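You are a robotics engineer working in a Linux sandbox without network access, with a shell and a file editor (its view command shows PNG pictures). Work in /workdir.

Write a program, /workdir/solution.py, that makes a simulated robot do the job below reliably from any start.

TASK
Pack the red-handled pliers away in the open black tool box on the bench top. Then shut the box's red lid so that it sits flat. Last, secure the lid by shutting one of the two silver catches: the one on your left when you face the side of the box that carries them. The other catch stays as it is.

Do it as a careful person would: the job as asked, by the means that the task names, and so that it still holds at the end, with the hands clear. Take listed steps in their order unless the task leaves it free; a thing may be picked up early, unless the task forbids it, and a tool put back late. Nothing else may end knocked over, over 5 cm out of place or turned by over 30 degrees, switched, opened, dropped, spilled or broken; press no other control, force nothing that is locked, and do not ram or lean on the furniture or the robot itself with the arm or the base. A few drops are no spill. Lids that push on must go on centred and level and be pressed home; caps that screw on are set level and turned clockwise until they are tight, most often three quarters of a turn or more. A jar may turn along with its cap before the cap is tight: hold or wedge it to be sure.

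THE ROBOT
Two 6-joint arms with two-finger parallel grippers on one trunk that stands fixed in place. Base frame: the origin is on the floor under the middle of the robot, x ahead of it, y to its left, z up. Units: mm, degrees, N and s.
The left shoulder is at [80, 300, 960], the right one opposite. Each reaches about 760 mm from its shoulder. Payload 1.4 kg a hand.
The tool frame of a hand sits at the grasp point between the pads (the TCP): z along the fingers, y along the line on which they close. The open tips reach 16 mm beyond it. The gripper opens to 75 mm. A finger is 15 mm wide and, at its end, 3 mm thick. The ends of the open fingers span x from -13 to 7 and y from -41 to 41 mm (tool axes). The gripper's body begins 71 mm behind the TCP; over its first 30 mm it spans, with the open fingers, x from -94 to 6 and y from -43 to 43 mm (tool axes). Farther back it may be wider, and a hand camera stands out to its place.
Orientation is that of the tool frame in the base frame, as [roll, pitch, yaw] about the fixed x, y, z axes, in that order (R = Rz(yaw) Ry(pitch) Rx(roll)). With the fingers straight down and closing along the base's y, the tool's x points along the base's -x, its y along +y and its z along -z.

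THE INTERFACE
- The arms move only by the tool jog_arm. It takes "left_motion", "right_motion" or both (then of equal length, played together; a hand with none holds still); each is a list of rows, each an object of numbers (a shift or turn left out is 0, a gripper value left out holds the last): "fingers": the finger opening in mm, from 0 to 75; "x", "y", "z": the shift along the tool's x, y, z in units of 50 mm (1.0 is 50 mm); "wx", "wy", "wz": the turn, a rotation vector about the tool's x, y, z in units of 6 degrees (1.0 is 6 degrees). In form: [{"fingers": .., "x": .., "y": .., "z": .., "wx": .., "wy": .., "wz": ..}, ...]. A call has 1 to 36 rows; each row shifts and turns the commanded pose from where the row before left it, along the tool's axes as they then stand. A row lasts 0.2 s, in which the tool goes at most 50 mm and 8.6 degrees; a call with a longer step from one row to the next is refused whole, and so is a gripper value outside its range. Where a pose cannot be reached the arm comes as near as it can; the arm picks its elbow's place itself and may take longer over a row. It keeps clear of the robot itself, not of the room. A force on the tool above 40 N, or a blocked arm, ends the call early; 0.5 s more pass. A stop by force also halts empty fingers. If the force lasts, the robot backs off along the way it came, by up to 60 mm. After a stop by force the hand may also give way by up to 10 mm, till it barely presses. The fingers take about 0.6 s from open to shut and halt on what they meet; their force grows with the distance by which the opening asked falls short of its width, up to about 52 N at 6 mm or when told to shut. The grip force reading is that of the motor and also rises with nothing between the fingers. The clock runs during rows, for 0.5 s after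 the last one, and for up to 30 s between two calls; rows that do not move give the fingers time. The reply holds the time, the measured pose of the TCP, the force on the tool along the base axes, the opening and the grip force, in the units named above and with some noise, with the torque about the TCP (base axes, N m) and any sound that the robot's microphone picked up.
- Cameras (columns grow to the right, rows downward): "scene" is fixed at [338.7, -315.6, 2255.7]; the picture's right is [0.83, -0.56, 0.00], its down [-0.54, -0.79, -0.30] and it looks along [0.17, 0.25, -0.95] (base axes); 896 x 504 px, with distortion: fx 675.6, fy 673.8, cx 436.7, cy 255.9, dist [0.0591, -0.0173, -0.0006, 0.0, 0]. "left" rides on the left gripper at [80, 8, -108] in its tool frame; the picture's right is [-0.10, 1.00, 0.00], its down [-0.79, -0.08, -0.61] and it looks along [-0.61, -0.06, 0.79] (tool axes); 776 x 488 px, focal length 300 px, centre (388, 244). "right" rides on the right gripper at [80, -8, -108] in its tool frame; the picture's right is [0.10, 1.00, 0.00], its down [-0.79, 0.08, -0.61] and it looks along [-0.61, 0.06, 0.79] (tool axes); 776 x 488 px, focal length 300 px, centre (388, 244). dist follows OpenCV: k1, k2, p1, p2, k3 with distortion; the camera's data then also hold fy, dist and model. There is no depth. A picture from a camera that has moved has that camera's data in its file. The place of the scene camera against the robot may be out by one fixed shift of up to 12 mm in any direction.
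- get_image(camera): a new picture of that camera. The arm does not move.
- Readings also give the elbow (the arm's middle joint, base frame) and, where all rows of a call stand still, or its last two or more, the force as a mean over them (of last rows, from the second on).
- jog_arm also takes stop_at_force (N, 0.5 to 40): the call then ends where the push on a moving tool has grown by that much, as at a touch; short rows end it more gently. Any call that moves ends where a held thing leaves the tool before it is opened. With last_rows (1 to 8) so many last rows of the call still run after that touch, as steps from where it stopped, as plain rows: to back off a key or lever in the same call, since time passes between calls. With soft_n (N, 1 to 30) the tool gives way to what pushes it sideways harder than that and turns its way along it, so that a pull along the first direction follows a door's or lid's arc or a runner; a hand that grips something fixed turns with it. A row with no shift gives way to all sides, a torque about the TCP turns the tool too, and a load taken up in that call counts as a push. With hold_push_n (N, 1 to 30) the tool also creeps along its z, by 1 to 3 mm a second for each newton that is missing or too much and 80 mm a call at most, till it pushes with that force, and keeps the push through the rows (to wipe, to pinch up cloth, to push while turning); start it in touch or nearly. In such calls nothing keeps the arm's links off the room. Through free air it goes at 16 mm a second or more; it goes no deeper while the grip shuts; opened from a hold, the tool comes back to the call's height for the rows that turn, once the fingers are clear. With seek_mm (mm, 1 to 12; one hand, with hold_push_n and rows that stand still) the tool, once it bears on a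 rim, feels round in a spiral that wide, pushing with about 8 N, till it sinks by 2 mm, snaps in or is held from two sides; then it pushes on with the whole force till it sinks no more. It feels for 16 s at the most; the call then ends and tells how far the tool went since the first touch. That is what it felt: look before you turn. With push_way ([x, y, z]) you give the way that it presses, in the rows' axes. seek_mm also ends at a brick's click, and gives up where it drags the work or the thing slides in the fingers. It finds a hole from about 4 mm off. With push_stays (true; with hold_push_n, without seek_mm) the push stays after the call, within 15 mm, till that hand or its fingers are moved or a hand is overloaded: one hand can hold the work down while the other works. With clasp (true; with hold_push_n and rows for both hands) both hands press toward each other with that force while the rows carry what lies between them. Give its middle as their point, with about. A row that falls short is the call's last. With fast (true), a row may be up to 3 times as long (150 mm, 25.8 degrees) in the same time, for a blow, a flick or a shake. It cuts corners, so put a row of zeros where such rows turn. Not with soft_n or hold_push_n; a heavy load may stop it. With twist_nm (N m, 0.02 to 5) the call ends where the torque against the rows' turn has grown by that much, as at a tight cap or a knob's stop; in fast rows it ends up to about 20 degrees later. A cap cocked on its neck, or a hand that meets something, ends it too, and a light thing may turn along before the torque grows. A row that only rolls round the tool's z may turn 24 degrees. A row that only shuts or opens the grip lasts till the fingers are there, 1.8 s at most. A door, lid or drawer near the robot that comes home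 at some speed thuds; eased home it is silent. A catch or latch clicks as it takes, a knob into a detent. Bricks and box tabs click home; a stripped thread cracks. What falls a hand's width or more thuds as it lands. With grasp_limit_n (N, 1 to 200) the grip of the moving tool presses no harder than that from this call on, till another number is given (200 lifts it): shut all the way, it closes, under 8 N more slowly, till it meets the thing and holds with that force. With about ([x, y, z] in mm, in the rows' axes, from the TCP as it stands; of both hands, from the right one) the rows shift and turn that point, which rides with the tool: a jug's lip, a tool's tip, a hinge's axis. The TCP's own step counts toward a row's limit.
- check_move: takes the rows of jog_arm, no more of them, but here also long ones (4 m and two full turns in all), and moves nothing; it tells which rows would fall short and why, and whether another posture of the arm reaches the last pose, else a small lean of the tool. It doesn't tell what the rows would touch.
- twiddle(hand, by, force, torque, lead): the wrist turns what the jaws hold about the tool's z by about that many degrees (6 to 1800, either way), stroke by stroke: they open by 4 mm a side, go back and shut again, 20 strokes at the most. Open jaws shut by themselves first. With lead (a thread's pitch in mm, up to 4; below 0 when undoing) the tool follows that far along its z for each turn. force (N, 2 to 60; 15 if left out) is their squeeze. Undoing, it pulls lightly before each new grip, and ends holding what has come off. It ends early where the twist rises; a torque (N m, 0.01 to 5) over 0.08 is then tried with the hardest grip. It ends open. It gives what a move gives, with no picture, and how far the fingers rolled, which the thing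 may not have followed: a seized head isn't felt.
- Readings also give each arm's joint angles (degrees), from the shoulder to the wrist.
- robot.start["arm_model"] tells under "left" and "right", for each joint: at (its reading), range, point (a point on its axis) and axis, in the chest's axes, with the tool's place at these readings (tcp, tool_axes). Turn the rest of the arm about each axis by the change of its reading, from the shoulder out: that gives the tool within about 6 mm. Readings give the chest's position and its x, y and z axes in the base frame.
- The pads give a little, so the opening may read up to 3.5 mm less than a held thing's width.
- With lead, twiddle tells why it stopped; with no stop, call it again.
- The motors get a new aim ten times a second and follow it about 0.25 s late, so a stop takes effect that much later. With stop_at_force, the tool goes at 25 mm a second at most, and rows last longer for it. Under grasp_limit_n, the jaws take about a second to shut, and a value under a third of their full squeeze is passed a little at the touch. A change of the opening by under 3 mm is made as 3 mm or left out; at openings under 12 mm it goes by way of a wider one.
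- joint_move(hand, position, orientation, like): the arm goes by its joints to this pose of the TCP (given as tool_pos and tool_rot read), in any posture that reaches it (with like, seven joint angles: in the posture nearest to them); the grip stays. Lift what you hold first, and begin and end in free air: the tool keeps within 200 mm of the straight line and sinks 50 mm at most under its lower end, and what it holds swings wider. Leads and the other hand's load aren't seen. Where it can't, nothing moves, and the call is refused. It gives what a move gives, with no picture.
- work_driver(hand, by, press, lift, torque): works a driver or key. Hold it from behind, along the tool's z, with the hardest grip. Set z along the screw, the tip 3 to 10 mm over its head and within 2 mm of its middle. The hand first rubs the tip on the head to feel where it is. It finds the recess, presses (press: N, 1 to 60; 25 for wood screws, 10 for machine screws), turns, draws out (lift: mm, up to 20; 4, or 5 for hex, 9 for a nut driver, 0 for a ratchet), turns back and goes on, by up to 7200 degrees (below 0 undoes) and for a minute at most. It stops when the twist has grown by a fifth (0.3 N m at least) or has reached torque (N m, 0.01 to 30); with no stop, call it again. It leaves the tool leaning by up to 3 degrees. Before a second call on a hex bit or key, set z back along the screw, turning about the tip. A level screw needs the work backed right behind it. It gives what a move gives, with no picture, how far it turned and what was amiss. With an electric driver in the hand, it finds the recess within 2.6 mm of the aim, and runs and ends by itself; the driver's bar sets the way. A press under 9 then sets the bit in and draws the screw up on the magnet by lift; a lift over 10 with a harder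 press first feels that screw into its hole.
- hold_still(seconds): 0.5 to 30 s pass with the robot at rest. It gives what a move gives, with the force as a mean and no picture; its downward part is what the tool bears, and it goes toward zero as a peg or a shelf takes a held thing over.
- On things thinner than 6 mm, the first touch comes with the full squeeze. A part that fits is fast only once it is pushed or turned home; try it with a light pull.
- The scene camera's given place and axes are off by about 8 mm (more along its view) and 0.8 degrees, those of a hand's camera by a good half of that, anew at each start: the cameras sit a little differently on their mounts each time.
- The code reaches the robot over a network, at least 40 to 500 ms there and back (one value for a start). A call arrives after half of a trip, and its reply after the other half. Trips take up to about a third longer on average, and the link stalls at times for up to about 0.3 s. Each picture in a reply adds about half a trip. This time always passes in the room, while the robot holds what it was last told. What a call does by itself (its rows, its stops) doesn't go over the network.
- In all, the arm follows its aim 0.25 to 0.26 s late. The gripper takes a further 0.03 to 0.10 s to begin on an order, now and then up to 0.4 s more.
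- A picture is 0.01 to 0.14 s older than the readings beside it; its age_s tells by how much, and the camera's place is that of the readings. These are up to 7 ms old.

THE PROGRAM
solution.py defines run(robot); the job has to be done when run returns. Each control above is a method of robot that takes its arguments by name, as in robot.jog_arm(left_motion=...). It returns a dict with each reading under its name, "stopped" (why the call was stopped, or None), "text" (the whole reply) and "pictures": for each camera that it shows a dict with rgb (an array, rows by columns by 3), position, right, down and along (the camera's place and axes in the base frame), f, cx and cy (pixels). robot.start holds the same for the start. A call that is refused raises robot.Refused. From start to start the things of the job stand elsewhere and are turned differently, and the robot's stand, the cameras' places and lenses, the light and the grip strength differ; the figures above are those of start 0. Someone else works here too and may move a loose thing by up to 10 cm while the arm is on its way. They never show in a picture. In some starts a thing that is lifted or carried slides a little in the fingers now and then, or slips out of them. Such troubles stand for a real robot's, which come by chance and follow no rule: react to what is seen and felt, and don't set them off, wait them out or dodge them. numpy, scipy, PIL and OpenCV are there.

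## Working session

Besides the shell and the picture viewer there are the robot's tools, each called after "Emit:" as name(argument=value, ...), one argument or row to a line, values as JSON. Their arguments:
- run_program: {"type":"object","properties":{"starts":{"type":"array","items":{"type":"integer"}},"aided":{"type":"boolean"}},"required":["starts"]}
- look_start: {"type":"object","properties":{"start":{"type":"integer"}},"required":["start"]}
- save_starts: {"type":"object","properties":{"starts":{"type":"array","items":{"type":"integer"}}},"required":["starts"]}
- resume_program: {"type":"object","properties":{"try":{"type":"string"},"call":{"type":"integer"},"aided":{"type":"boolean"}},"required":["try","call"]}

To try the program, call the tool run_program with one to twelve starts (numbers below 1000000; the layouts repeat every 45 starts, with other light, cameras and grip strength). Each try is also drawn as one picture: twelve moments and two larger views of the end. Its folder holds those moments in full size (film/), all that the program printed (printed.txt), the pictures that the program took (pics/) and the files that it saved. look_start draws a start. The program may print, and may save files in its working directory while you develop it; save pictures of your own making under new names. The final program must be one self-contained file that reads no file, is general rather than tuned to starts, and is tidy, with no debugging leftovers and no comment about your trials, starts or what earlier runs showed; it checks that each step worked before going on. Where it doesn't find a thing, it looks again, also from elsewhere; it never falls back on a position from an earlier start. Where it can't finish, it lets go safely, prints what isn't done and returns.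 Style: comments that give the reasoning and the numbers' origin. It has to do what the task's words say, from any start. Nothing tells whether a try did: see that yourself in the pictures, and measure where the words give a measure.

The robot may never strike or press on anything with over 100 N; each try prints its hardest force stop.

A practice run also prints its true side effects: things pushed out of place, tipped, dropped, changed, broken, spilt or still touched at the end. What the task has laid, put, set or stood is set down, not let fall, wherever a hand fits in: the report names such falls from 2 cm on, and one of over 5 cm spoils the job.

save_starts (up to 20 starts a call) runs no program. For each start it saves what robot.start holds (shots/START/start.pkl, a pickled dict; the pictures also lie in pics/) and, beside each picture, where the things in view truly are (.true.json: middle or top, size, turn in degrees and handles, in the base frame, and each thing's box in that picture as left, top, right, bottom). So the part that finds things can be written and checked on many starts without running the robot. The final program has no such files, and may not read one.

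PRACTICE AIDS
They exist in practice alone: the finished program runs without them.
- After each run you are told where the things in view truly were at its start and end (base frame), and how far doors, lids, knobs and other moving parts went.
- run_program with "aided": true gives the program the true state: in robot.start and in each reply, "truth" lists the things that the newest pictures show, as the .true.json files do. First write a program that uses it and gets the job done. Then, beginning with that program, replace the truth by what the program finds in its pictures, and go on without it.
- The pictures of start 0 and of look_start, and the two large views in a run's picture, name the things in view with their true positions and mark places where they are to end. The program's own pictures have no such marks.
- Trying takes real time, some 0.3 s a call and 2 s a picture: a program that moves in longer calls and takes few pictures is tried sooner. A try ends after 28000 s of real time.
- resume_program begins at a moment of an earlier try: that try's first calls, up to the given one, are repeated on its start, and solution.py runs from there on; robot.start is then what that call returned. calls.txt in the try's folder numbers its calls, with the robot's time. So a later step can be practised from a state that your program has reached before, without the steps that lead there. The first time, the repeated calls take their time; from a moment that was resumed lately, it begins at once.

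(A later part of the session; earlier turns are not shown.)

View /workdir/pics/q3022.png

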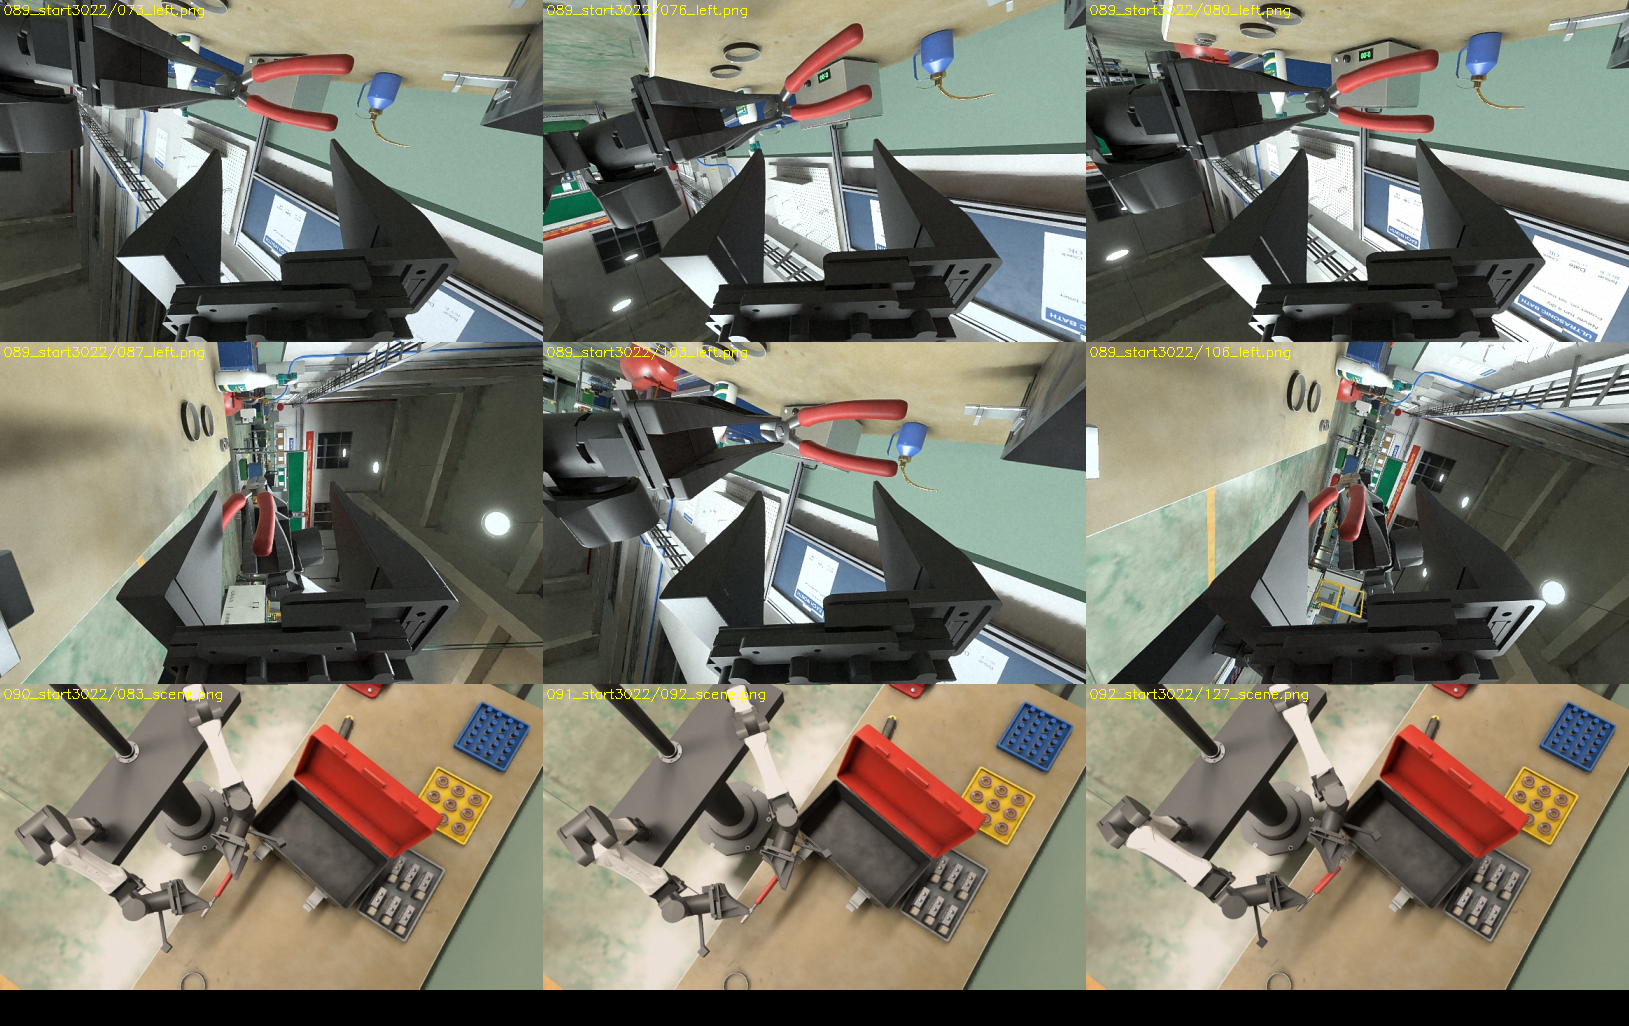

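View /workdir/pics/q2065.png

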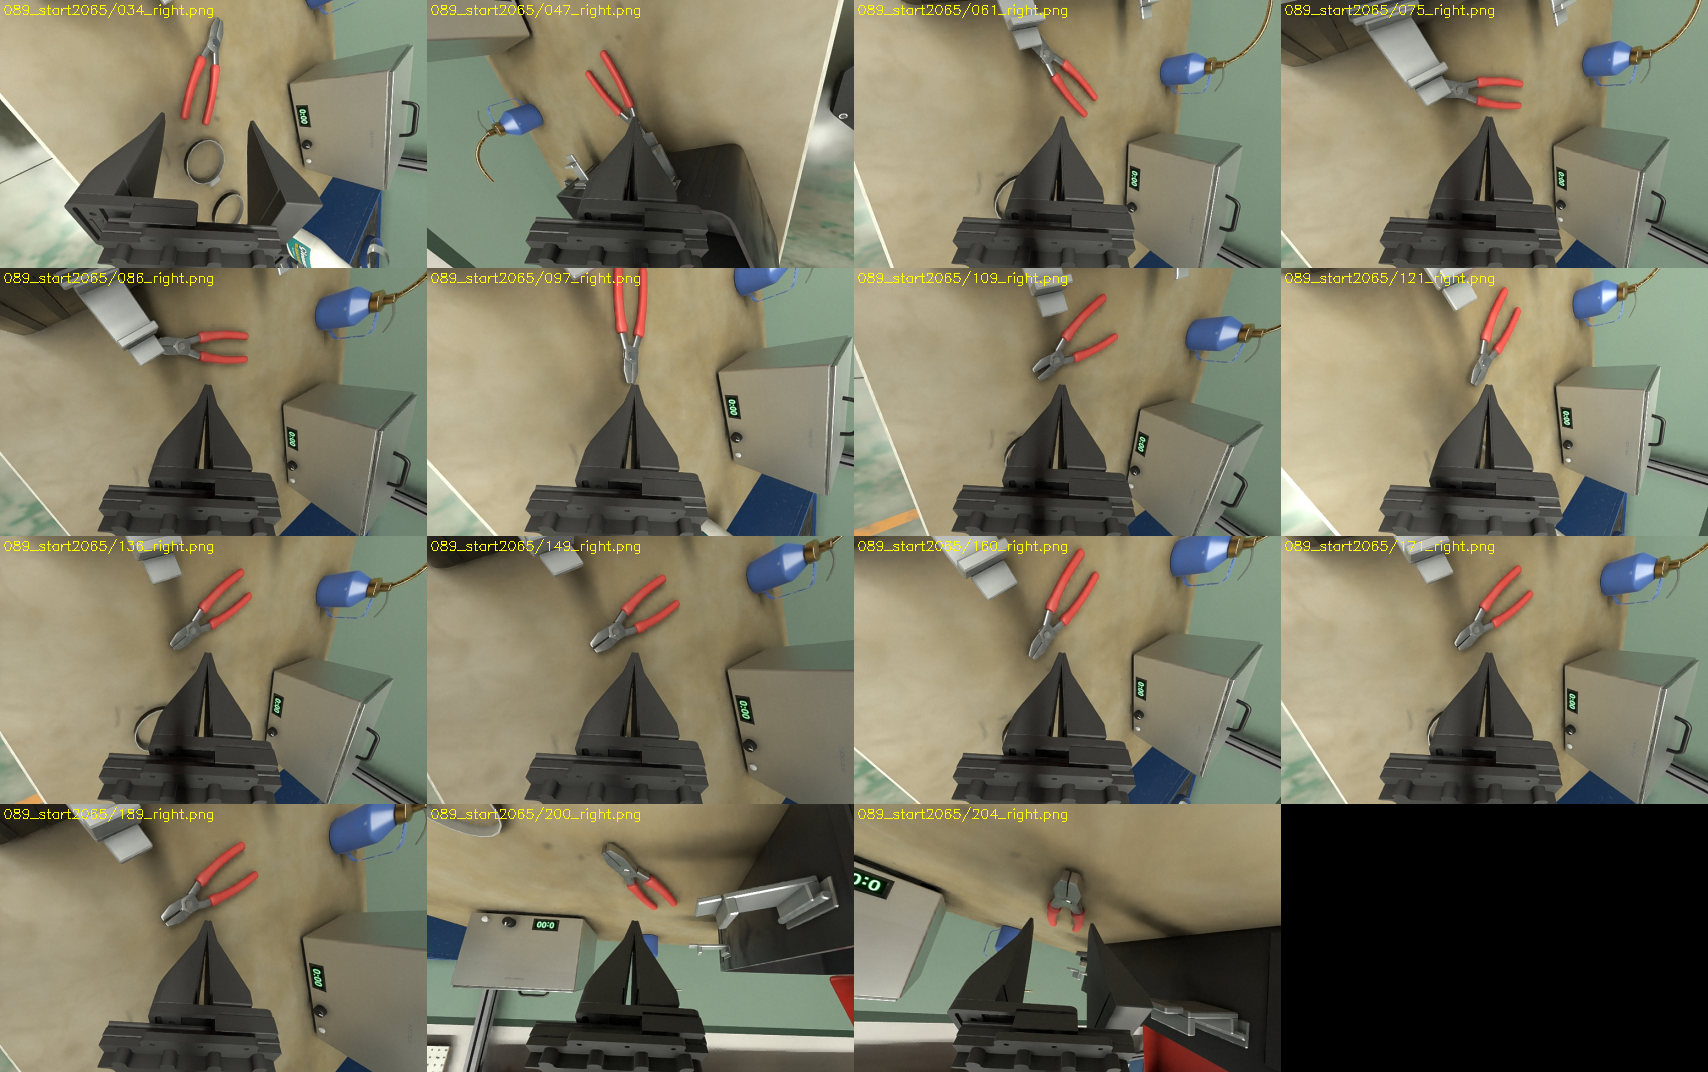

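```bash
cd /workdir && sed -n 48,122p runs/089_start3022/calls.txt | awk '{printf "%s:%s%s ", $1, int($2), ($4=="joint_move"?"JM":($4=="get_image"?"img":""))}'; echo; for s in 2065 2067 3034; do echo $s; awk '{printf "%s%s ", $1, ($4=="joint_move"?"JM":($4=="get_image"?"img":""))}' runs/089_start$s/calls.txt; echo; done; cat dev/sim.py | head -70 | cut -c1-200
```

```text
48:133 49:134img 50:141 51:144 52:146 53:152 54:152img 55:154img 56:157 57:157img 58:159img 59:162 60:162img 61:164img 62:170 63:170JM 64:174 65:175JM 66:179 67:179img 68:182 69:183JM 70:185 71:186JM 72:187 73:190 74:197 75:197img 76:206 77:208 78:214 79:214img 80:216img 81:223 82:223img 83:226 84:227JM 85:229 86:230JM 87:231 88:234 89:241 90:241img 91:250 92:252 93:257 94:258img 95:260img 96:266 97:267JM 98:268 99:269JM 100:271 101:273 102:275 103:276JM 104:283 105:283img 106:292 107:294 108:300 109:300img 110:302img 111:309 112:310JM 113:315 114:316JM 115:321 116:322 117:325 118:326JM 119:334 120:334img 121:340 122:340img 
2065
1img 2 3 4img 5 6 7 8img 9 10img 11 12img 13 14 15 16img 17 18img 19 20img 21 22img 23 24img 25 26 27 28 29 30 31 32 33 34img 35 36 37 38 39 40 41 42 43 44img 45 46 47 48 49 50 51 52 53JM 54 55img 56 57 58 59 60 61 62 63 64img 65 66 67 68 69 70 71 72 73img 74 75 76 77 78 79 80 81 82 83img 84 85 86 87 88 89 90 91 92 93img 94 95 96 97 98 99 100 101 102 103 104 105 106img 107 108 109 110 111 112 113 114 115 116 117img 118 119 120 121 122 123 124 125 126 127img 128 129 130 131 132 133 134 135 136 137img 138 139 140 141 142 143 144 145 146 147 148 149 150 151img 152 153img 154 155 156 157 158 159 160 161 162 163img 164 165 166img 167 168 169 170 171 172 173 174 175 176 177img 178img 179 180 181 182 183 184 185 186 187 188 189 190 191 192img 193 194JM 195 196img 197img 198 199 200img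 201 202 203 204 205 206 207 208 209 210 211 212 213 214img 215img 216 217 218img 219 220 221 222 223img 224 225 226 227 228 229 230 231 232 233 234 235 236 237 238JM 239 240JM 241 
2067
1img 2 3 4img 5 6 7 8img 9 10img 11 12img 13 14 15 16img 17 18img 19 20img 21 22img 23 24img 25 26 27img 28 29 30 31 32 33 34 35 36 37img 38img 39 40 41 42 43 44 45 46 47 48 49 50 51JM 52 53img 54 55JM 56 57img 58img 59 60 61img 62 63 64 65 66 67 68 69 70 71 72img 73img 74 75 76img 77 78 79 80 81img 82 83 84 85 86 87 88 89 90 91 92 93 94 95JM 96 97JM 98 
3034
1img 2 3 4img 5 6 7 8img 9 10img 11 12img 13 14 15 16img 17 18img 19 20img 21 22img 23 24img 25 26 27 28 29 30 31 32 33 34 35 36 37img 38 39 40img 41 42 43 44 45 46 47 48 49 50 51 52 53img 54img 55 56img 57 58 59 60 61 62 63 64 65 66img 67img 68 69 70 71 72 73 74 75 76 77 78 79 80 81 82 83img 84 85img 86img 87 88 89img 90 91 92 93 94 95 96 97 98 99 100 101img 102img 103 104 105img 106 107 108 109 110img 111 112 113 114 115 116 117 118 119 120 121 122 123 124 125 126 127 128JM 129 130JM 131 
# kinematic dry run of solution.py: rows move an ideal arm; pictures are the start's
import sys,os,pickle,json,time,numpy as np
os.makedirs('/tmp/dry',exist_ok=True);os.chdir('/tmp/dry');open('dbg.txt','w')
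exec(open('/workdir/solution.py').read())
class Dry:
    Refused=RuntimeError
    def __init__(s,n):
        s.start=pickle.load(open(f'/workdir/shots/{n}/start.pkl','rb'));s.start['truth']=json.load(open(f'/workdir/shots/{n}/pics/000_scene.true.json'))['things'];s.r=dict(s.start,stopped=None,text=''
    def T(s,h):
        T=shift(*s.r[h+'_tool_pos']);T[:3,:3]=Rotation.from_euler('xyz',s.r[h+'_tool_rot'],degrees=True).as_matrix();return T
    def jog_arm(s,**k):
        s.n+=1;assert s.n<3000
        for h in SIDE:
            T=s.T(h);rows=k.get(h+'_motion',[]);assert len(rows)<=36
            for r in rows:
                d=np.array([r.get(a,0) for a in('x','y','z','wx','wy','wz')])*(50,50,50,6,6,6);assert length(d[:3])<=50 and length(d[3:])<=8.6,d
                T=T@displacement(d);s.r[h+'_width']=r.get('fingers',s.r[h+'_width'])
            s.r[h+'_tool_pos']=T[:3,3].tolist();s.r[h+'_tool_rot']=Rotation.from_matrix(T[:3,:3]).as_euler('xyz',degrees=True).tolist();s.r['clock']+=.2*len(rows)
        return dict(s.r)
    def joint_move(s,**k): return dict(s.r)
    def hold_still(s,**k): return dict(s.r)
    def check_move(s,**k): return dict(s.r)
    def get_image(s,camera):
        s.n+=1;assert s.n<3000;p=dict(s.start['pictures'][camera])
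        if camera in SIDE:
            T0=shift(*s.start[camera+'_tool_pos']);T0[:3,:3]=Rotation.from_euler('xyz',s.start[camera+'_tool_rot'],degrees=True).as_matrix()
            C=s.T(camera)@inverse(T0)@given_pose(p);p.update(position=C[:3,3],right=C[:3,0],down=C[:3,1],along=C[:3,2],rgb=0*p['rgb']+100)
        return dict(pictures={camera:p},stopped=None,text='')
Mover.calibrate=lambda s,h:None
def _g(s,h,o,f=200):
    s.jog({h:[{"fingers":float(o)}]})
    import inspect
    names=[fr.function for fr in inspect.stack()[:5]]
    if o==0 and 'take_lid' in names: s.jog({h:[{'fingers':55.}]});return 55
    if o==0:
        fr=inspect.stack()[1];L=fr.frame.f_locals
        if fr.function=='pick_up': o=pliers_width(L['plan'][0])
        if fr.function=='hand_over': o=pliers_width(L['taking'][0,3])
        if o: s.jog({h:[{"fingers":float(o)}]})
    return o
def _fp(s,view,inside=False):
    if not s.pliers_known:
        t=[t for t in s.robot.start['truth'] if t['name']=='pliers'][0];s.belief.x[PLIERS]=(*t['centre'][:2],t['yaw'])
    s.pliers_known=True;return True
Mover.find_pliers=_fp
_pc=press_catch
def press_catch(a,p): _pc(a,p);a.clicked=True
def _fl(s,c): return True
Mover.grip=_g
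_f0=Rig.follow
Rig.follow=lambda s,h,p,pace=30,push=None,**k:_f0(s,h,p,pace,(0,0,0),**k)
PLIERS_WEIGHT=0*PLIERS_WEIGHT
Rig.settle=lambda s,*a,**k:None
Mover.fit_lid=lambda s,c:True
see_load=lambda *a:True
for n in sys.argv[1:]:
    t=time.time();run(Dry(int(n)));print(n,'dry ok',round(time.time()-t,1))
import hashlib
print('log hash',hashlib.md5(open('dbg.txt','rb').read()).hexdigest())
```

```bash
cd /workdir; md5sum solution.py old/final_089.py; wc -l src/*.py; cat src/6_pliers.py
```

```text
e1688d94f6c6a89df7d53eb5fed2b774  solution.py
e1688d94f6c6a89df7d53eb5fed2b774  old/final_089.py
  307 src/1_geom.py
  259 src/2_vision.py
  259 src/3_rig.py
  170 src/4_sight.py
  156 src/5_moves.py
  484 src/6_pliers.py
  218 src/7_lid.py
   52 src/8_run.py
 1905 total


# ---------------------------------------------------------------- picking up the pliers

# Where the pads meet the pliers: the right hand takes them with its tips on the bench, the left one in free air.
PAD = {'right': shift(-2, 0, 9), 'left': shift(-2, 0, -1)}
BEARING = np.array([0, 0, -2.5])    # N; it takes the soft arm some 20 mm farther down, if nothing is there
HANDLES, JAWS = -32.0, 49.0         # where the pliers' sides run parallel, as near to their centre of mass as may be
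ENOUGH_ROOM = 12.0          # twice the error with which a hand is placed
# A grasp is (x, heading, tilt, lean): the fingers close across the pliers at x, and slant along them by tilt.
# Between these places the pliers taper and slip out. A sideways lean gains reach, but lifts one fingertip.
GRASPS = np.array([(x, heading, tilt, lean) for x, most in ((HANDLES - 14, 4), (HANDLES + 6, 4), (JAWS, 10))
                   for heading in (0, 180) for tilt in (0, 12, 24, 32, 38, 43) for lean in (0, -most, most)], float)


def grasp(x, heading, tilt, lean=0.0, hand='right'):
    """The tool in the pliers' frame."""
    return shift(x) @ turn('x', lean) @ turn('z', heading) @ turn('y', -tilt) @ DOWN @ inverse(PAD[hand])


def grasp_opening(x, spread):
    return np.minimum(pliers_width(x, spread) + 26, OPEN)


def hover(tool):
    """The fingertips some 25 mm above anything flat, and a little drawn back, which saves reach."""
    return shift(z=26) @ tool @ shift(z=-16)


def touch_down(arms, hand, tool):
    """From just above, until the fingertips or their load bear lightly on what is under them."""
    arms.line(hand, tool, 8)
    arms.follow(hand, [arms.angles(hand)], 8, BEARING - PLIERS_WEIGHT * arms.holds(hand))


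def rate_grasps(arms, pliers, spread, cost):
    """The room that each of GRASPS leaves, and its merit. One with a high cost is only a last resort."""
    x, _, tilt, lean = GRASPS.T
    tool, spread = pliers[..., None, :, :] @ grasp(*GRASPS.T), np.asarray(spread)[..., None]
    arm, opening, blocks = arms.arm('right'), grasp_opening(x, spread), room_blocks(arms.box) + arms.box_blocks()
    rooms = [2.5 * (opening - pliers_width(x, spread)) - 25]
    for pose in (tool, hover(tool)):
        q, reach = arm.reach(pose)
        balls = arm.balls(q, OPEN)
        rooms += [reach, clearance(balls, blocks), 8 + clearance(balls, bench_block(14), BEYOND_FINGERS)]
        rooms.append(3 + 0.6 * (reach - 3))     # some is held back: the last look may find them a few mm farther off
    tips = least(*[arms.free_room((tool @ shift(0, side * (opening / 2 + 2), 9))[..., :3, 3]) for side in (-1, 1)])
    room = least(*rooms, 3 + np.maximum(tips, 0), np.maximum(30 - 3 * cost, 4))
    return room, np.minimum(room, 24) - 0.5 * cost - 0.08 * np.abs(tilt - 38) - 0.4 * np.abs(lean)


def still_there(arms):
    """A last close look. It refines the pliers' place; False if someone has moved them."""
    before = pliers_balls(arms.pliers, arms.spread)[0]
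    found = arms.find_pliers(arms.look('right'))
    return found and length(pliers_balls(arms.pliers, arms.spread)[0] - before).max() < 22


def pick_up(arms, plan):
    arms.grip('right', grasp_opening(plan[0], arms.spread))
    arms.travel('right', hover(arms.pliers @ grasp(*plan)))
    if not still_there(arms):
        return False
    tool = arms.pliers @ grasp(*plan)
    arms.place('right', hover(tool), 2.5)
    touch_down(arms, 'right', tool)
    if abs(arms.grip('right', 0) - pliers_width(plan[0])) < 6:
        arms.load['right'], arms.spread = inverse(grasp(*plan[:3])), 0.0
    else:
        arms.grip('right', grasp_opening(plan[0], arms.spread))
    arms.line('right', hover(tool))
    return arms.holds('right')


# ---------------------------------------------------------------- drawing the pliers within reach
# Far off, the hand can only close crosswise to the arm. Pliers that lie otherwise, or are hemmed in,
# are first swung round with the shut fingertips. A push on a handle from outside also shuts them.

# A swing is (the side of the pliers, x, 1 from outside or -1 from between the handles, the push's skew, mm).
SWINGS = np.array([(side, x, face, skew, mm) for side in (-1, 1) for x in (-77, -64, -44, -22, 8, 36, 60, 76)
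                   for face in (1, -1) if face > 0 or x < -30 for skew in (0, -25, 25) for mm in (20, 40, 65, 95)])
# A posture is (veer from the arm's bearing, tilt, roll).
POSTURES = np.array([(veer, tilt, roll) for veer in (0, -25, 18, 35) for tilt in (0, 25, 40, 48, 53, 57)
                     for roll in (0, -45, 45, -65, 65, -90, 90)], float)


def swung(pliers, swing, share):
    """The pliers after this share of a push. A thing that slides on a table turns about the point
    r^2 / d beyond its centre of mass, where d is the push's lever and r its support's radius."""
    side, x, face, skew, distance = np.moveaxis(swing, -1, 0)
    way = shift(PLIERS_CENTRE) @ turn('z', skew - 90 * side * face)
    along, lever = np.moveaxis((inverse(way) @ shift(x, side * pliers_width(x) / 2))[..., :2, 3], -1, 0)
    centre, radius = way @ shift(y=-52 ** 2 / lever), np.hypot(along, lever + 52 ** 2 / lever) * np.sign(lever)
    return pliers @ centre @ turn('z', -np.degrees(share * distance / radius)) @ inverse(centre)


def hook(pliers, spread, swing, posture, share):
    """The tool at this share of a swing; at 0 it is still clear of the pliers, whose handles are 14 mm thick."""
    (side, x, face, _, _), (veer, tilt, roll) = np.moveaxis(swing, -1, 0), np.moveaxis(posture, -1, 0)
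    start, now = pliers @ shift(x), swung(pliers, swing, share)
    heading = Arm('right').bearing(start[..., :3, 3]) + veer
    # Fingers that slant across the pliers meet them before their tips do.
    fingers = pointing(np.zeros(3), heading, tilt)[..., :3, 2]
    slant = np.maximum(side * face * (fingers * now[..., :3, 1]).sum(-1) / -fingers[..., 2], 0)
    touched = pliers_width(x, spread * ((face < 0) | (share == 0))) / 2 - 14 * (face < 0)
    aside = touched + face * (4 + 10 * slant if share else 13 + 6 * slant)
    tip = now @ shift(x, side * np.maximum(aside, -3), TIP_RADIUS - PLIERS_HEIGHT)
    return pointing(tip[..., :3, 3], heading, tilt, roll) @ inverse(TIP)


def plan_swing(arms, cost, merit_now):
    """The swing that leaves the best grasp and shoves the pliers against nothing. None if none helps."""
    arm, blocks = arms.arm('right'), room_blocks(arms.box) + arms.box_blocks()
    # A fifth more of the stroke has to be in reach: an arm that pushes outward at full stretch may vault over its tips.
    tools = [hook(arms.pliers, arms.spread, SWINGS[:, None], POSTURES, share) for share in (0, 0.5, 1, 1.2)]
    angles, reaches = arm.reach(np.stack([hover(tools[0])] + tools))
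    room = reaches.min(0)
    for q in angles[:-1]:
        left = room >= 4
        balls = arm.balls(q[left], 0)
        room[left] = least(room[left], clearance(balls, blocks), 8 + clearance(balls, bench_block(16), BEYOND_FINGERS))
    landing = arms.free_room((tools[0] @ TIP)[..., :3, 3])
    ease = 4 * np.minimum(room - 16, 0) + 3 * np.minimum(landing - 12, 0) - np.abs(POSTURES) @ (0.03, 0.05, 0.01)

    poses = np.stack([swung(arms.pliers, SWINGS, share) for share in np.linspace(0, 1, 7)])
    centres, radii = pliers_balls(poses)
    intrusion = np.maximum(0, -least((arms.free_room(centres) - radii - 3).min(-1), poses[..., 0, 3] - BENCH_EDGE - 45,
                                     clearance((centres, radii), solid_box(arms.box)) - 12))
    _, x, face, skew, distance = SWINGS.T
    merit = rate_grasps(arms, poses[-1], arms.spread * (x > 0), cost)[1].max(-1)
    gain = merit - 6 * np.sqrt(np.maximum(ENOUGH_ROOM - merit, 0)) - 0.8 * np.minimum(merit, 0)
    # A push may slide off if it is skew or near an end. One from between the handles opens them, so another follows.
    effort = 0.04 * distance + 0.4 * np.abs(skew) + 12 * (np.abs(x) > 70) + 25 * (face < 0)
    value = (gain - 3 * (intrusion.max(0) - intrusion[0]) - effort)[:, None] + ease
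    value[(room < 4) | (merit < merit_now + 3)[:, None]] = -np.inf
    swing, posture = np.unravel_index(value.argmax(), value.shape)
    return (SWINGS[swing], POSTURES[posture]) if np.isfinite(value.max()) else None


def nudge(arms, plan):
    def tool(share):
        return hook(arms.pliers, arms.spread, *plan, share)

    arms.grip('right', 0)
    arms.travel('right', hover(tool(0)))
    arms.settle('right', hover(tool(0)), 3)
    touch_down(arms, 'right', tool(0))
    level = shift(z=(arms.tool('right') - tool(0))[2, 3].clip(-6, 6))
    stroke = np.stack([level @ tool(share) for share in np.linspace(0.1, 1, 10)])
    drag = 1.8 * unit((stroke[-1] - stroke[0])[:3, 3])      # N; the friction would keep the soft arm 15 mm behind
    arms.follow('right', arms.arm('right').joints(stroke), 8, drag + BEARING)
    arms.follow('right', [arms.angles('right')], 8)
    arms.line('right', hover(arms.tool('right')))
    after = swung(arms.pliers, plan[0], 1)
    yaw = np.degrees(np.arctan2(after[1, 0], after[0, 0]))
    arms.belief = arms.belief.reset(PLIERS, (*after[:2, 3], yaw), (15, 15, 10))


# ---------------------------------------------------------------- laying the pliers down

def box_floor(arms):
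    return arms.box @ shift(z=BOX_FLOOR)


def laying_blocks(arms):
    """The walls count as thick: as they are, they would fit between the balls that stand for the hand."""
    return room_blocks(arms.box) + arms.box_blocks(50)


def laying_room(arms, reach, balls, spot):
    """The room of an arm whose fingers alone may come down to the level of a spot."""
    # A hand that spans the box from front to back jams as it opens. Its tilt and the round corners take up 12 mm.
    play = sum(clearance(balls, [wall]) for wall in body_blocks(arms.box)[2:]) - 12
    return least(reach + 2, clearance(balls, laying_blocks(arms)), 2 * (play - 6),
                 12 + clearance(balls, bench_block(spot[2, 3] - BENCH), BEYOND_FINGERS))


def plan_lay(arms, hand, load, spot):
    """Joint angles at which this hand has the pliers lying near a spot, and the room that they leave."""
    arm, level = arms.arm(hand), spot[2, 3]
    opening = grasp_opening(inverse(load)[0, 3], 0) - 8

    def lowered(plan):
        x, y, veer, tilt, roll = np.moveaxis(plan, -1, 0)
        place = (spot @ shift(x, y))[..., :3, 3]
        tool = pointing(place, arm.bearing(place) + veer, tilt, roll)
        tips = carry(tool, [(0, side * (opening / 2 - 7), 11) for side in (-1, 1)]), TIP_RADIUS
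        lowest = least(*[(centres[..., 2] - radii).min(-1) for centres, radii in (pliers_balls(tool @ load), tips)])
        return shift(z=level - lowest) @ tool

    def rate(plan):
        tool = lowered(plan)
        q, reach = arm.reach(tool)
        room = np.minimum(laying_room(arms, reach, arm.balls(q, opening, load), spot), 24)
        # One end may touch first. Their middle then has this far to sink; 20 mm would count as a fall.
        sink = (tool @ load @ shift(PLIERS_CENTRE))[..., 2, 3] - level - PLIERS_HEIGHT
        return room - 0.2 * sink - 2 * np.maximum(sink - 16, 0)

    plan, room = maximise(rate, (-70, -50, -35, 30, -60), (30, 50, 35, 62, 60), 250, 12)
    return arm.joints(lowered(plan)), room


def turned(hand, load, rotation):
    """The pliers' pose in the tool's frame, after they have turned so between the pads."""
    return PAD[hand] @ rotation @ inverse(PAD[hand]) @ load


def see_swing(arms, hand):
    """Whether the pliers have swung round in the fingers, and if so their new pose there, from that hand's own camera.

    It sees them end-on as long as they sit as they were taken, but broadside when they hang."""
    view, load = arms.picture(hand, [hand]), arms.load[hand]
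    camera = arms.camera(hand, arms.belief.x)

    def match(angle):
        def place(d):       # the pads leave them free to turn and to slide lengthwise, and little else
            rotation = turn('x', 4 * d[..., 4]) @ turn('z', 4 * d[..., 5]) @ turn('y', angle + 9 * d[..., 0])
            slide = shift(14 * d[..., 1], 1.5 * d[..., 2], 3 * d[..., 3])
            return inverse(camera) @ turned(hand, load, rotation) @ slide

        return Match(view, pliers_outline, place, lambda d, points: points, 6, 3, [])

    best = max((match(side * angle) for angle in range(20, 121, 20) for side in (-1, 1)), key=lambda m: m.quality)
    seen = camera @ best.place(best.d)
    if best.quality < 4 + 2 * match(0).quality or length(difference(load, seen)) < 10:     # mm and degrees together
        return False
    arms.load[hand] = seen
    return True


def plan_landing(arms, hand, spot):
    """A path of joint angles from the pliers' first touch until they lie near a spot, and the room that it leaves.

    Pliers that hang are stood on their low end, and the hand then goes round that end till they lie flat."""
    arm, load = arms.arm(hand), arms.load[hand]
    bottom, room = plan_lay(arms, hand, load, spot)
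    plans, shares = [(bottom[None], room)], np.linspace(1, 0.15, 6)
    end = shift(80 * np.sign(PLIERS_CENTRE - inverse(load)[0, 3]))
    x, _, z = (load @ end - load)[:3, 3]
    slant = np.degrees(np.arctan2(z, -x)) % 360     # 45 with that end ahead of the hand, 220 with it under the camera
    for swing in (slant - 45, slant - 220) if 55 < slant < 200 and room < ENOUGH_ROOM else ():
        flat = turned(hand, load, turn('y', -swing))
        bottom, room = plan_lay(arms, hand, flat, spot)
        last, loads = arm.tool(bottom) @ flat, turned(hand, flat, turn('y', swing * shares))
        rest = np.r_[(last @ end)[:2, 3], spot[2, 3] + PLIERS_HEIGHT]

        def arc(plan):          # the hand may pitch meanwhile, and the end may skid out by so many mm
            tools = arm.tool(bottom) @ turn('y', plan[..., :1] * shares)
            place = rest - (plan[..., 1:] * shares)[..., None] * unit((last @ end - last)[:3, 3])
            return shift(*np.moveaxis(place - (tools @ loads @ end)[..., :3, 3], -1, 0)) @ tools

        def rate(plan):
            q, reach = arm.reach(arc(plan))
            rooms = laying_room(arms, reach, arm.balls(q, arms.opening(hand), loads), spot)
            steep = np.sign(swing) * (swing + plan[:, 0])
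            return least(rooms.min(-1), room, 16, 2 * steep, 2 * (88 - steep)) - steep * (0.12 + 0.0005 * plan[:, 1])

        plan, merit = maximise(rate, (-50, 0), (50, 80), 60)
        plans.append((np.vstack([arm.joints(arc(plan)), bottom]), merit))
    return max(plans, key=lambda plan: plan[1])


def plan_descent(arms, hand, bottom):
    """A path of joint angles from high above the box's rim down toward the angles bottom."""
    blocks, t = laying_blocks(arms), np.linspace(1, 0.06, 11)[:, None]
    wanted = np.minimum(clearance(arms.balls(hand, bottom), blocks) - 2 + 25 * t[:, 0], 28)

    def score(top):
        q = bottom + t * (top[:, None] - bottom)
        balls = arms.balls(hand, q)
        rising = clearance(balls, bench_block(BOX_FLOOR)) + 5 - 110 * t[:, 0]
        on_the_way = least(clearance(balls, blocks) - wanted, rising, arms.over_bench(hand, q) - 25).min(-1)
        above = least(clearance(arms.balls(hand, top), solid_box(arms.box)) - 30,
                      joint_room(top) - 25, 2 * (top[:, 2] - 32))
        step = difference(arms.arm(hand).tool(bottom), arms.arm(hand).tool(top))
        effort = 0.03 * length(step[:, :3]) + 0.15 * length(step[:, 3:])
        return least(on_the_way, above, 0) + 0.2 * np.minimum(arms.over_box(hand, top) - 10, 0) - effort

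    top, _ = maximise(score, bottom - (15, 60, 15, 60, 25, 25), bottom + (15, 0, 50, 30, 25, 25), 150, 12)
    return bottom + t * (top - bottom)


def lay_down(arms, hand, spot):
    """Set the pliers down near a spot, unless a look shows that this has to be planned anew.

    False if the hand was held up on its way down and does not see why."""
    landing = plan_landing(arms, hand, spot)[0]
    descent = plan_descent(arms, hand, landing[0])
    box, tools = arms.box, arms.arm(hand).tool(np.vstack([descent, landing]))
    arms.travel(hand, tools[0], 25)
    if not arms.holds(hand) or see_swing(arms, hand) or not arms.box_stayed(hand):
        return True
    tools = arms.box @ inverse(box) @ tools
    path, opening = arms.arm(hand).joints(tools), min(arms.opening(hand) + 18, OPEN)
    arms.place(hand, tools[0], 4)
    for stage in np.array_split(np.arange(1, len(path) - 1), len(path) // 2 - 1):
        if stage[0] == len(descent):        # hanging pliers now stand on one end, and have to turn between the pads
            arms.grip(hand, 0, 15)
        arms.follow(hand, path[stage], 12)
        if not arms.holds(hand) or arms.distance(hand, tools[stage[-1]]) > 45:      # something bears it with 5 N
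            break
    if arms.holds(hand) and arms.distance(hand, tools[-1]) < 70:
        touch_down(arms, hand, tools[-1])
        # In a slack grip the pliers turn and sink till they lie flat, however they have slid on the way.
        arms.grip(hand, 0, 2)
        arms.line(hand, tools[-1], 8, BEARING / 2 - PLIERS_WEIGHT)
        if arms.distance(hand, tools[-1]) < 25:
            arms.load[hand] = None
            if arms.grip(hand, opening) < opening - 2:      # braced between the walls, it would carry the box off
                arms.grip(hand, arms.opening(hand) - 4, 2)
    if arms.holds(hand):
        arms.grip(hand, 0)
    for _ in range(3):      # out by the way it came in; after a stop, on from where it has got to
        reached = min(length(path - arms.angles(hand)).argmin(), len(path) - 2)
        if arms.follow(hand, path[reached::-1], 12):
            break
    return not arms.holds(hand) or see_swing(arms, hand)


def put_back(arms, hand):
    """To start over or to give up: onto the bench in front of the catches, which both arms reach."""
    for _ in range(4):
        lay_down(arms, hand, shift(620, arms.box[1, 3] - 270, BENCH))
        if not arms.holds(hand):
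            return
    raise Trouble('the hand does not get down far enough to let go')


# ---------------------------------------------------------------- from hand to hand
# The pliers lie within the right arm's reach only, but often only the left arm reaches the box's floor.

def plan_handover(arms, load):
    """For pliers that sit so in the right hand: the room that a hand-over leaves, there and in the box;
    the right tool's pose; the face of the pliers that the left hand comes from, and its grasp."""
    left, right, held = arms.arm('left'), arms.arm('right'), inverse(load)
    blocks, plans = bench_block(20) + room_blocks(arms.box) + arms.box_blocks() + solid_box(arms.box), []
    for face in (0, 180):       # the hands meet in a V on the same face, or side by side on opposite faces
        heading = face + 180 * (held[0, 0] < 2 * held[0, 2])
        taking = grasp(JAWS + 6 if held[0, 3] < 0 else HANDLES, heading, 40, hand='left')   # its pads span more of them

        def score(q):
            giver = right.tool(q)
            taker, rooms = giver @ load @ turn('x', face) @ taking, [(giver @ load)[:, 0, 3] - BENCH_EDGE - 25]
            for giver_back, taker_back in ((0, 70), (0, 0), (60, 0)):
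                right_q, right_room = right.reach(giver @ shift(z=-giver_back))
                left_q, left_room = left.reach(taker @ shift(z=-taker_back))
                balls = right.balls(right_q, OPEN, load if taker_back else None), left.balls(left_q, OPEN)
                rooms += [gap(*balls), least(right_room, left_room, *[clearance(arm, blocks) for arm in balls]) - 10]
            # Best is low over the bare bench, 80 mm beyond the catches: what falls there can be picked up again.
            nearest = pliers_balls(inverse(arms.box) @ giver @ load)[0][..., 1].max(-1)
            return least(*rooms, 30) - 0.02 * (giver[:, 2, 3] - 1050) - 0.06 * np.maximum(nearest + 258, 0)

        q, room = maximise(score, (-60, -10, 30, -80, 10, -110), (10, 80, 140, 80, 170, 110), 120, 12)
        in_box = plan_lay(arms, 'left', inverse(taking), box_floor(arms))[1]
        plans.append((min(room - 4, in_box), right.tool(q), face, taking))
    return max(plans, key=lambda plan: plan[0] - plan[2] / 90)


def see_load(arms, *slacks):
    """The left camera measures how the pliers sit in the right hand, allowing for a slide by any of these slacks."""
    view, q, load = arms.picture('left', ['left']), arms.read_angles('right'), arms.load['right']
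    tries = [arms.match_pliers(view, arms.belief, lambda x: tool_pose('right', q, x) @ load, slack, 0.0)
             for slack in slacks]
    match, belief = first_of_the_best(tries)
    if match.found < 40 or match.share < 0.5:       # the fingers hide part of them
        return False
    arms.belief = belief
    arms.load['right'] = inverse(arms.tool('right')) @ view.pose_for(belief.x) @ match.place(match.d)
    return True


def hand_over(arms, giver, face, taking):
    """Pass the pliers to the left hand, which first has a look square at that face of them."""
    def pliers():
        return arms.tool('right') @ arms.load['right'] @ turn('x', face)

    arms.grip('left', OPEN)
    arms.travel('right', giver, 25)
    for eye in ((taking[0, 3], 0, 220), (1.6 * taking[0, 3], 0, 240), (taking[0, 3], 0, 200)):
        if arms.holds('right'):
            arms.face('left', *carry(pliers(), [(0, 0, 0), eye]))
        if not arms.holds('right') or see_swing(arms, 'right'):
            arms.park('left')
            return
        if not see_load(arms, (3, 4), (8, 6), (14, 6)):
            continue
        if arms.arm('left').reach(pliers() @ taking)[1] < -5:
            break
        arms.travel('left', pliers() @ taking @ shift(z=-70))
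        if not arms.holds('right'):
            return
        see_load(arms, (3, 4))      # seen from the posture of the grasp, the left arm's own error drops out
        tool = pliers() @ taking
        arms.place('left', tool @ shift(z=-35), 3)
        arms.line('left', tool, 8)
        if abs(arms.grip('left', 0) - pliers_width(taking[0, 3])) < 6:
            arms.load = {'left': inverse(taking), 'right': None}
            for hand in SIDE:       # the weight passes from one soft arm to the other
                arms.follow(hand, [arms.angles(hand)], 8)
            arms.grip('right', OPEN)
            arms.line('right', arms.tool('right') @ shift(z=-60))
            arms.park('right')
            return
        arms.grip('left', OPEN)
        arms.line('left', tool @ shift(z=-70))
    arms.park('left')
    put_back(arms, 'right')     # they sit badly in that hand, so it takes them afresh


# ---------------------------------------------------------------- packing the pliers

def see_on_bench(arms):
    """Find the pliers with the right camera: where they were, where the scene camera has them, or anywhere in reach."""
    def look_at(place):
        eye = (shift(*place) @ turn('z', Arm('right').bearing(place)) @ shift(-130, 0, 240))[:3, 3]
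        return arms.find_pliers(arms.view_from('right', place, eye))

    arms.park('left')
    if arms.pliers_known and look_at(arms.pliers[:3, 3]):
        return True
    if arms.find_pliers(arms.survey()) and look_at(arms.pliers[:3, 3]):
        return True
    return any(look_at(np.array([660, y, BENCH])) and look_at(arms.pliers[:3, 3]) for y in (-500, -300, -100))


def see_in_box(arms, hand):
    for eye in ((-200, -20, 360), (-120, -60, 400)):
        if arms.shows_packed(arms.view_from(hand, *carry(arms.box, [(-20, 0, 0), eye]))):
            return True
    return arms.shows_packed(arms.survey())


def rate_lays(arms):
    """How much room each of GRASPS would leave in the box, whichever hand then lays the pliers there."""
    rooms, plenty = np.zeros(len(GRASPS)), ENOUGH_ROOM + 4
    for x, heading in np.unique(GRASPS[:, :2], axis=0):
        by_left = plan_handover(arms, inverse(grasp(x, heading, 38)))[0]
        for tilt in np.unique(GRASPS[:, 2]):
            load = inverse(grasp(x, heading, tilt))
            by_right = by_left if by_left > plenty else plan_lay(arms, 'right', load, box_floor(arms))[1]
            rooms[(GRASPS[:, :3] == (x, heading, tilt)).all(1)] = min(max(by_left, by_right), plenty)
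    return rooms


def take_pliers(arms, cost):
    """Get the pliers into the right hand, by a grasp of low cost. False if they are nowhere on the bench."""
    failures = np.zeros(len(GRASPS))
    for _ in range(12):
        if not see_on_bench(arms):
            return False
        room, merit = rate_grasps(arms, arms.pliers, arms.spread, cost + 2.5 * failures)
        swing = plan_swing(arms, cost, merit.max()) if room.max() < ENOUGH_ROOM else None
        if swing:
            nudge(arms, swing)
            failures[:] = 0
        elif room.max() < 3:
            raise Trouble('the pliers lie where the hand cannot get at them')
        elif pick_up(arms, GRASPS[merit.argmax()]):
            return True
        else:
            failures += (GRASPS[:, :2] == GRASPS[merit.argmax(), :2]).all(1)
    raise Trouble('the hand gets no hold on the pliers')


def pack_pliers(arms):
    rooms = rate_lays(arms)
    # Where no fresh grasp would do clearly better, the hand may brush a wall: 10 mm is 2 N to the soft arm.
    needed = np.clip(rooms.max() - 6, -10, 0)
    for _ in range(12):
        if not any(map(arms.holds, SIDE)) and not take_pliers(arms, rooms.max() - rooms):
            if see_in_box(arms, 'right'):       # they may have slipped out right over it
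                return
            raise Trouble('the pliers were not found')
        hand = next(filter(arms.holds, SIDE))
        room, left_room = plan_landing(arms, hand, box_floor(arms))[1], -np.inf
        if hand == 'right' and room < ENOUGH_ROOM:
            left_room, *handover = plan_handover(arms, arms.load[hand])
        if left_room > max(room + 2, needed):
            hand_over(arms, *handover)
        elif room < needed or not lay_down(arms, hand, box_floor(arms)):
            put_back(arms, hand)
        elif not arms.holds(hand) and see_in_box(arms, hand):
            return
    raise Trouble('the pliers did not get into the box')
```

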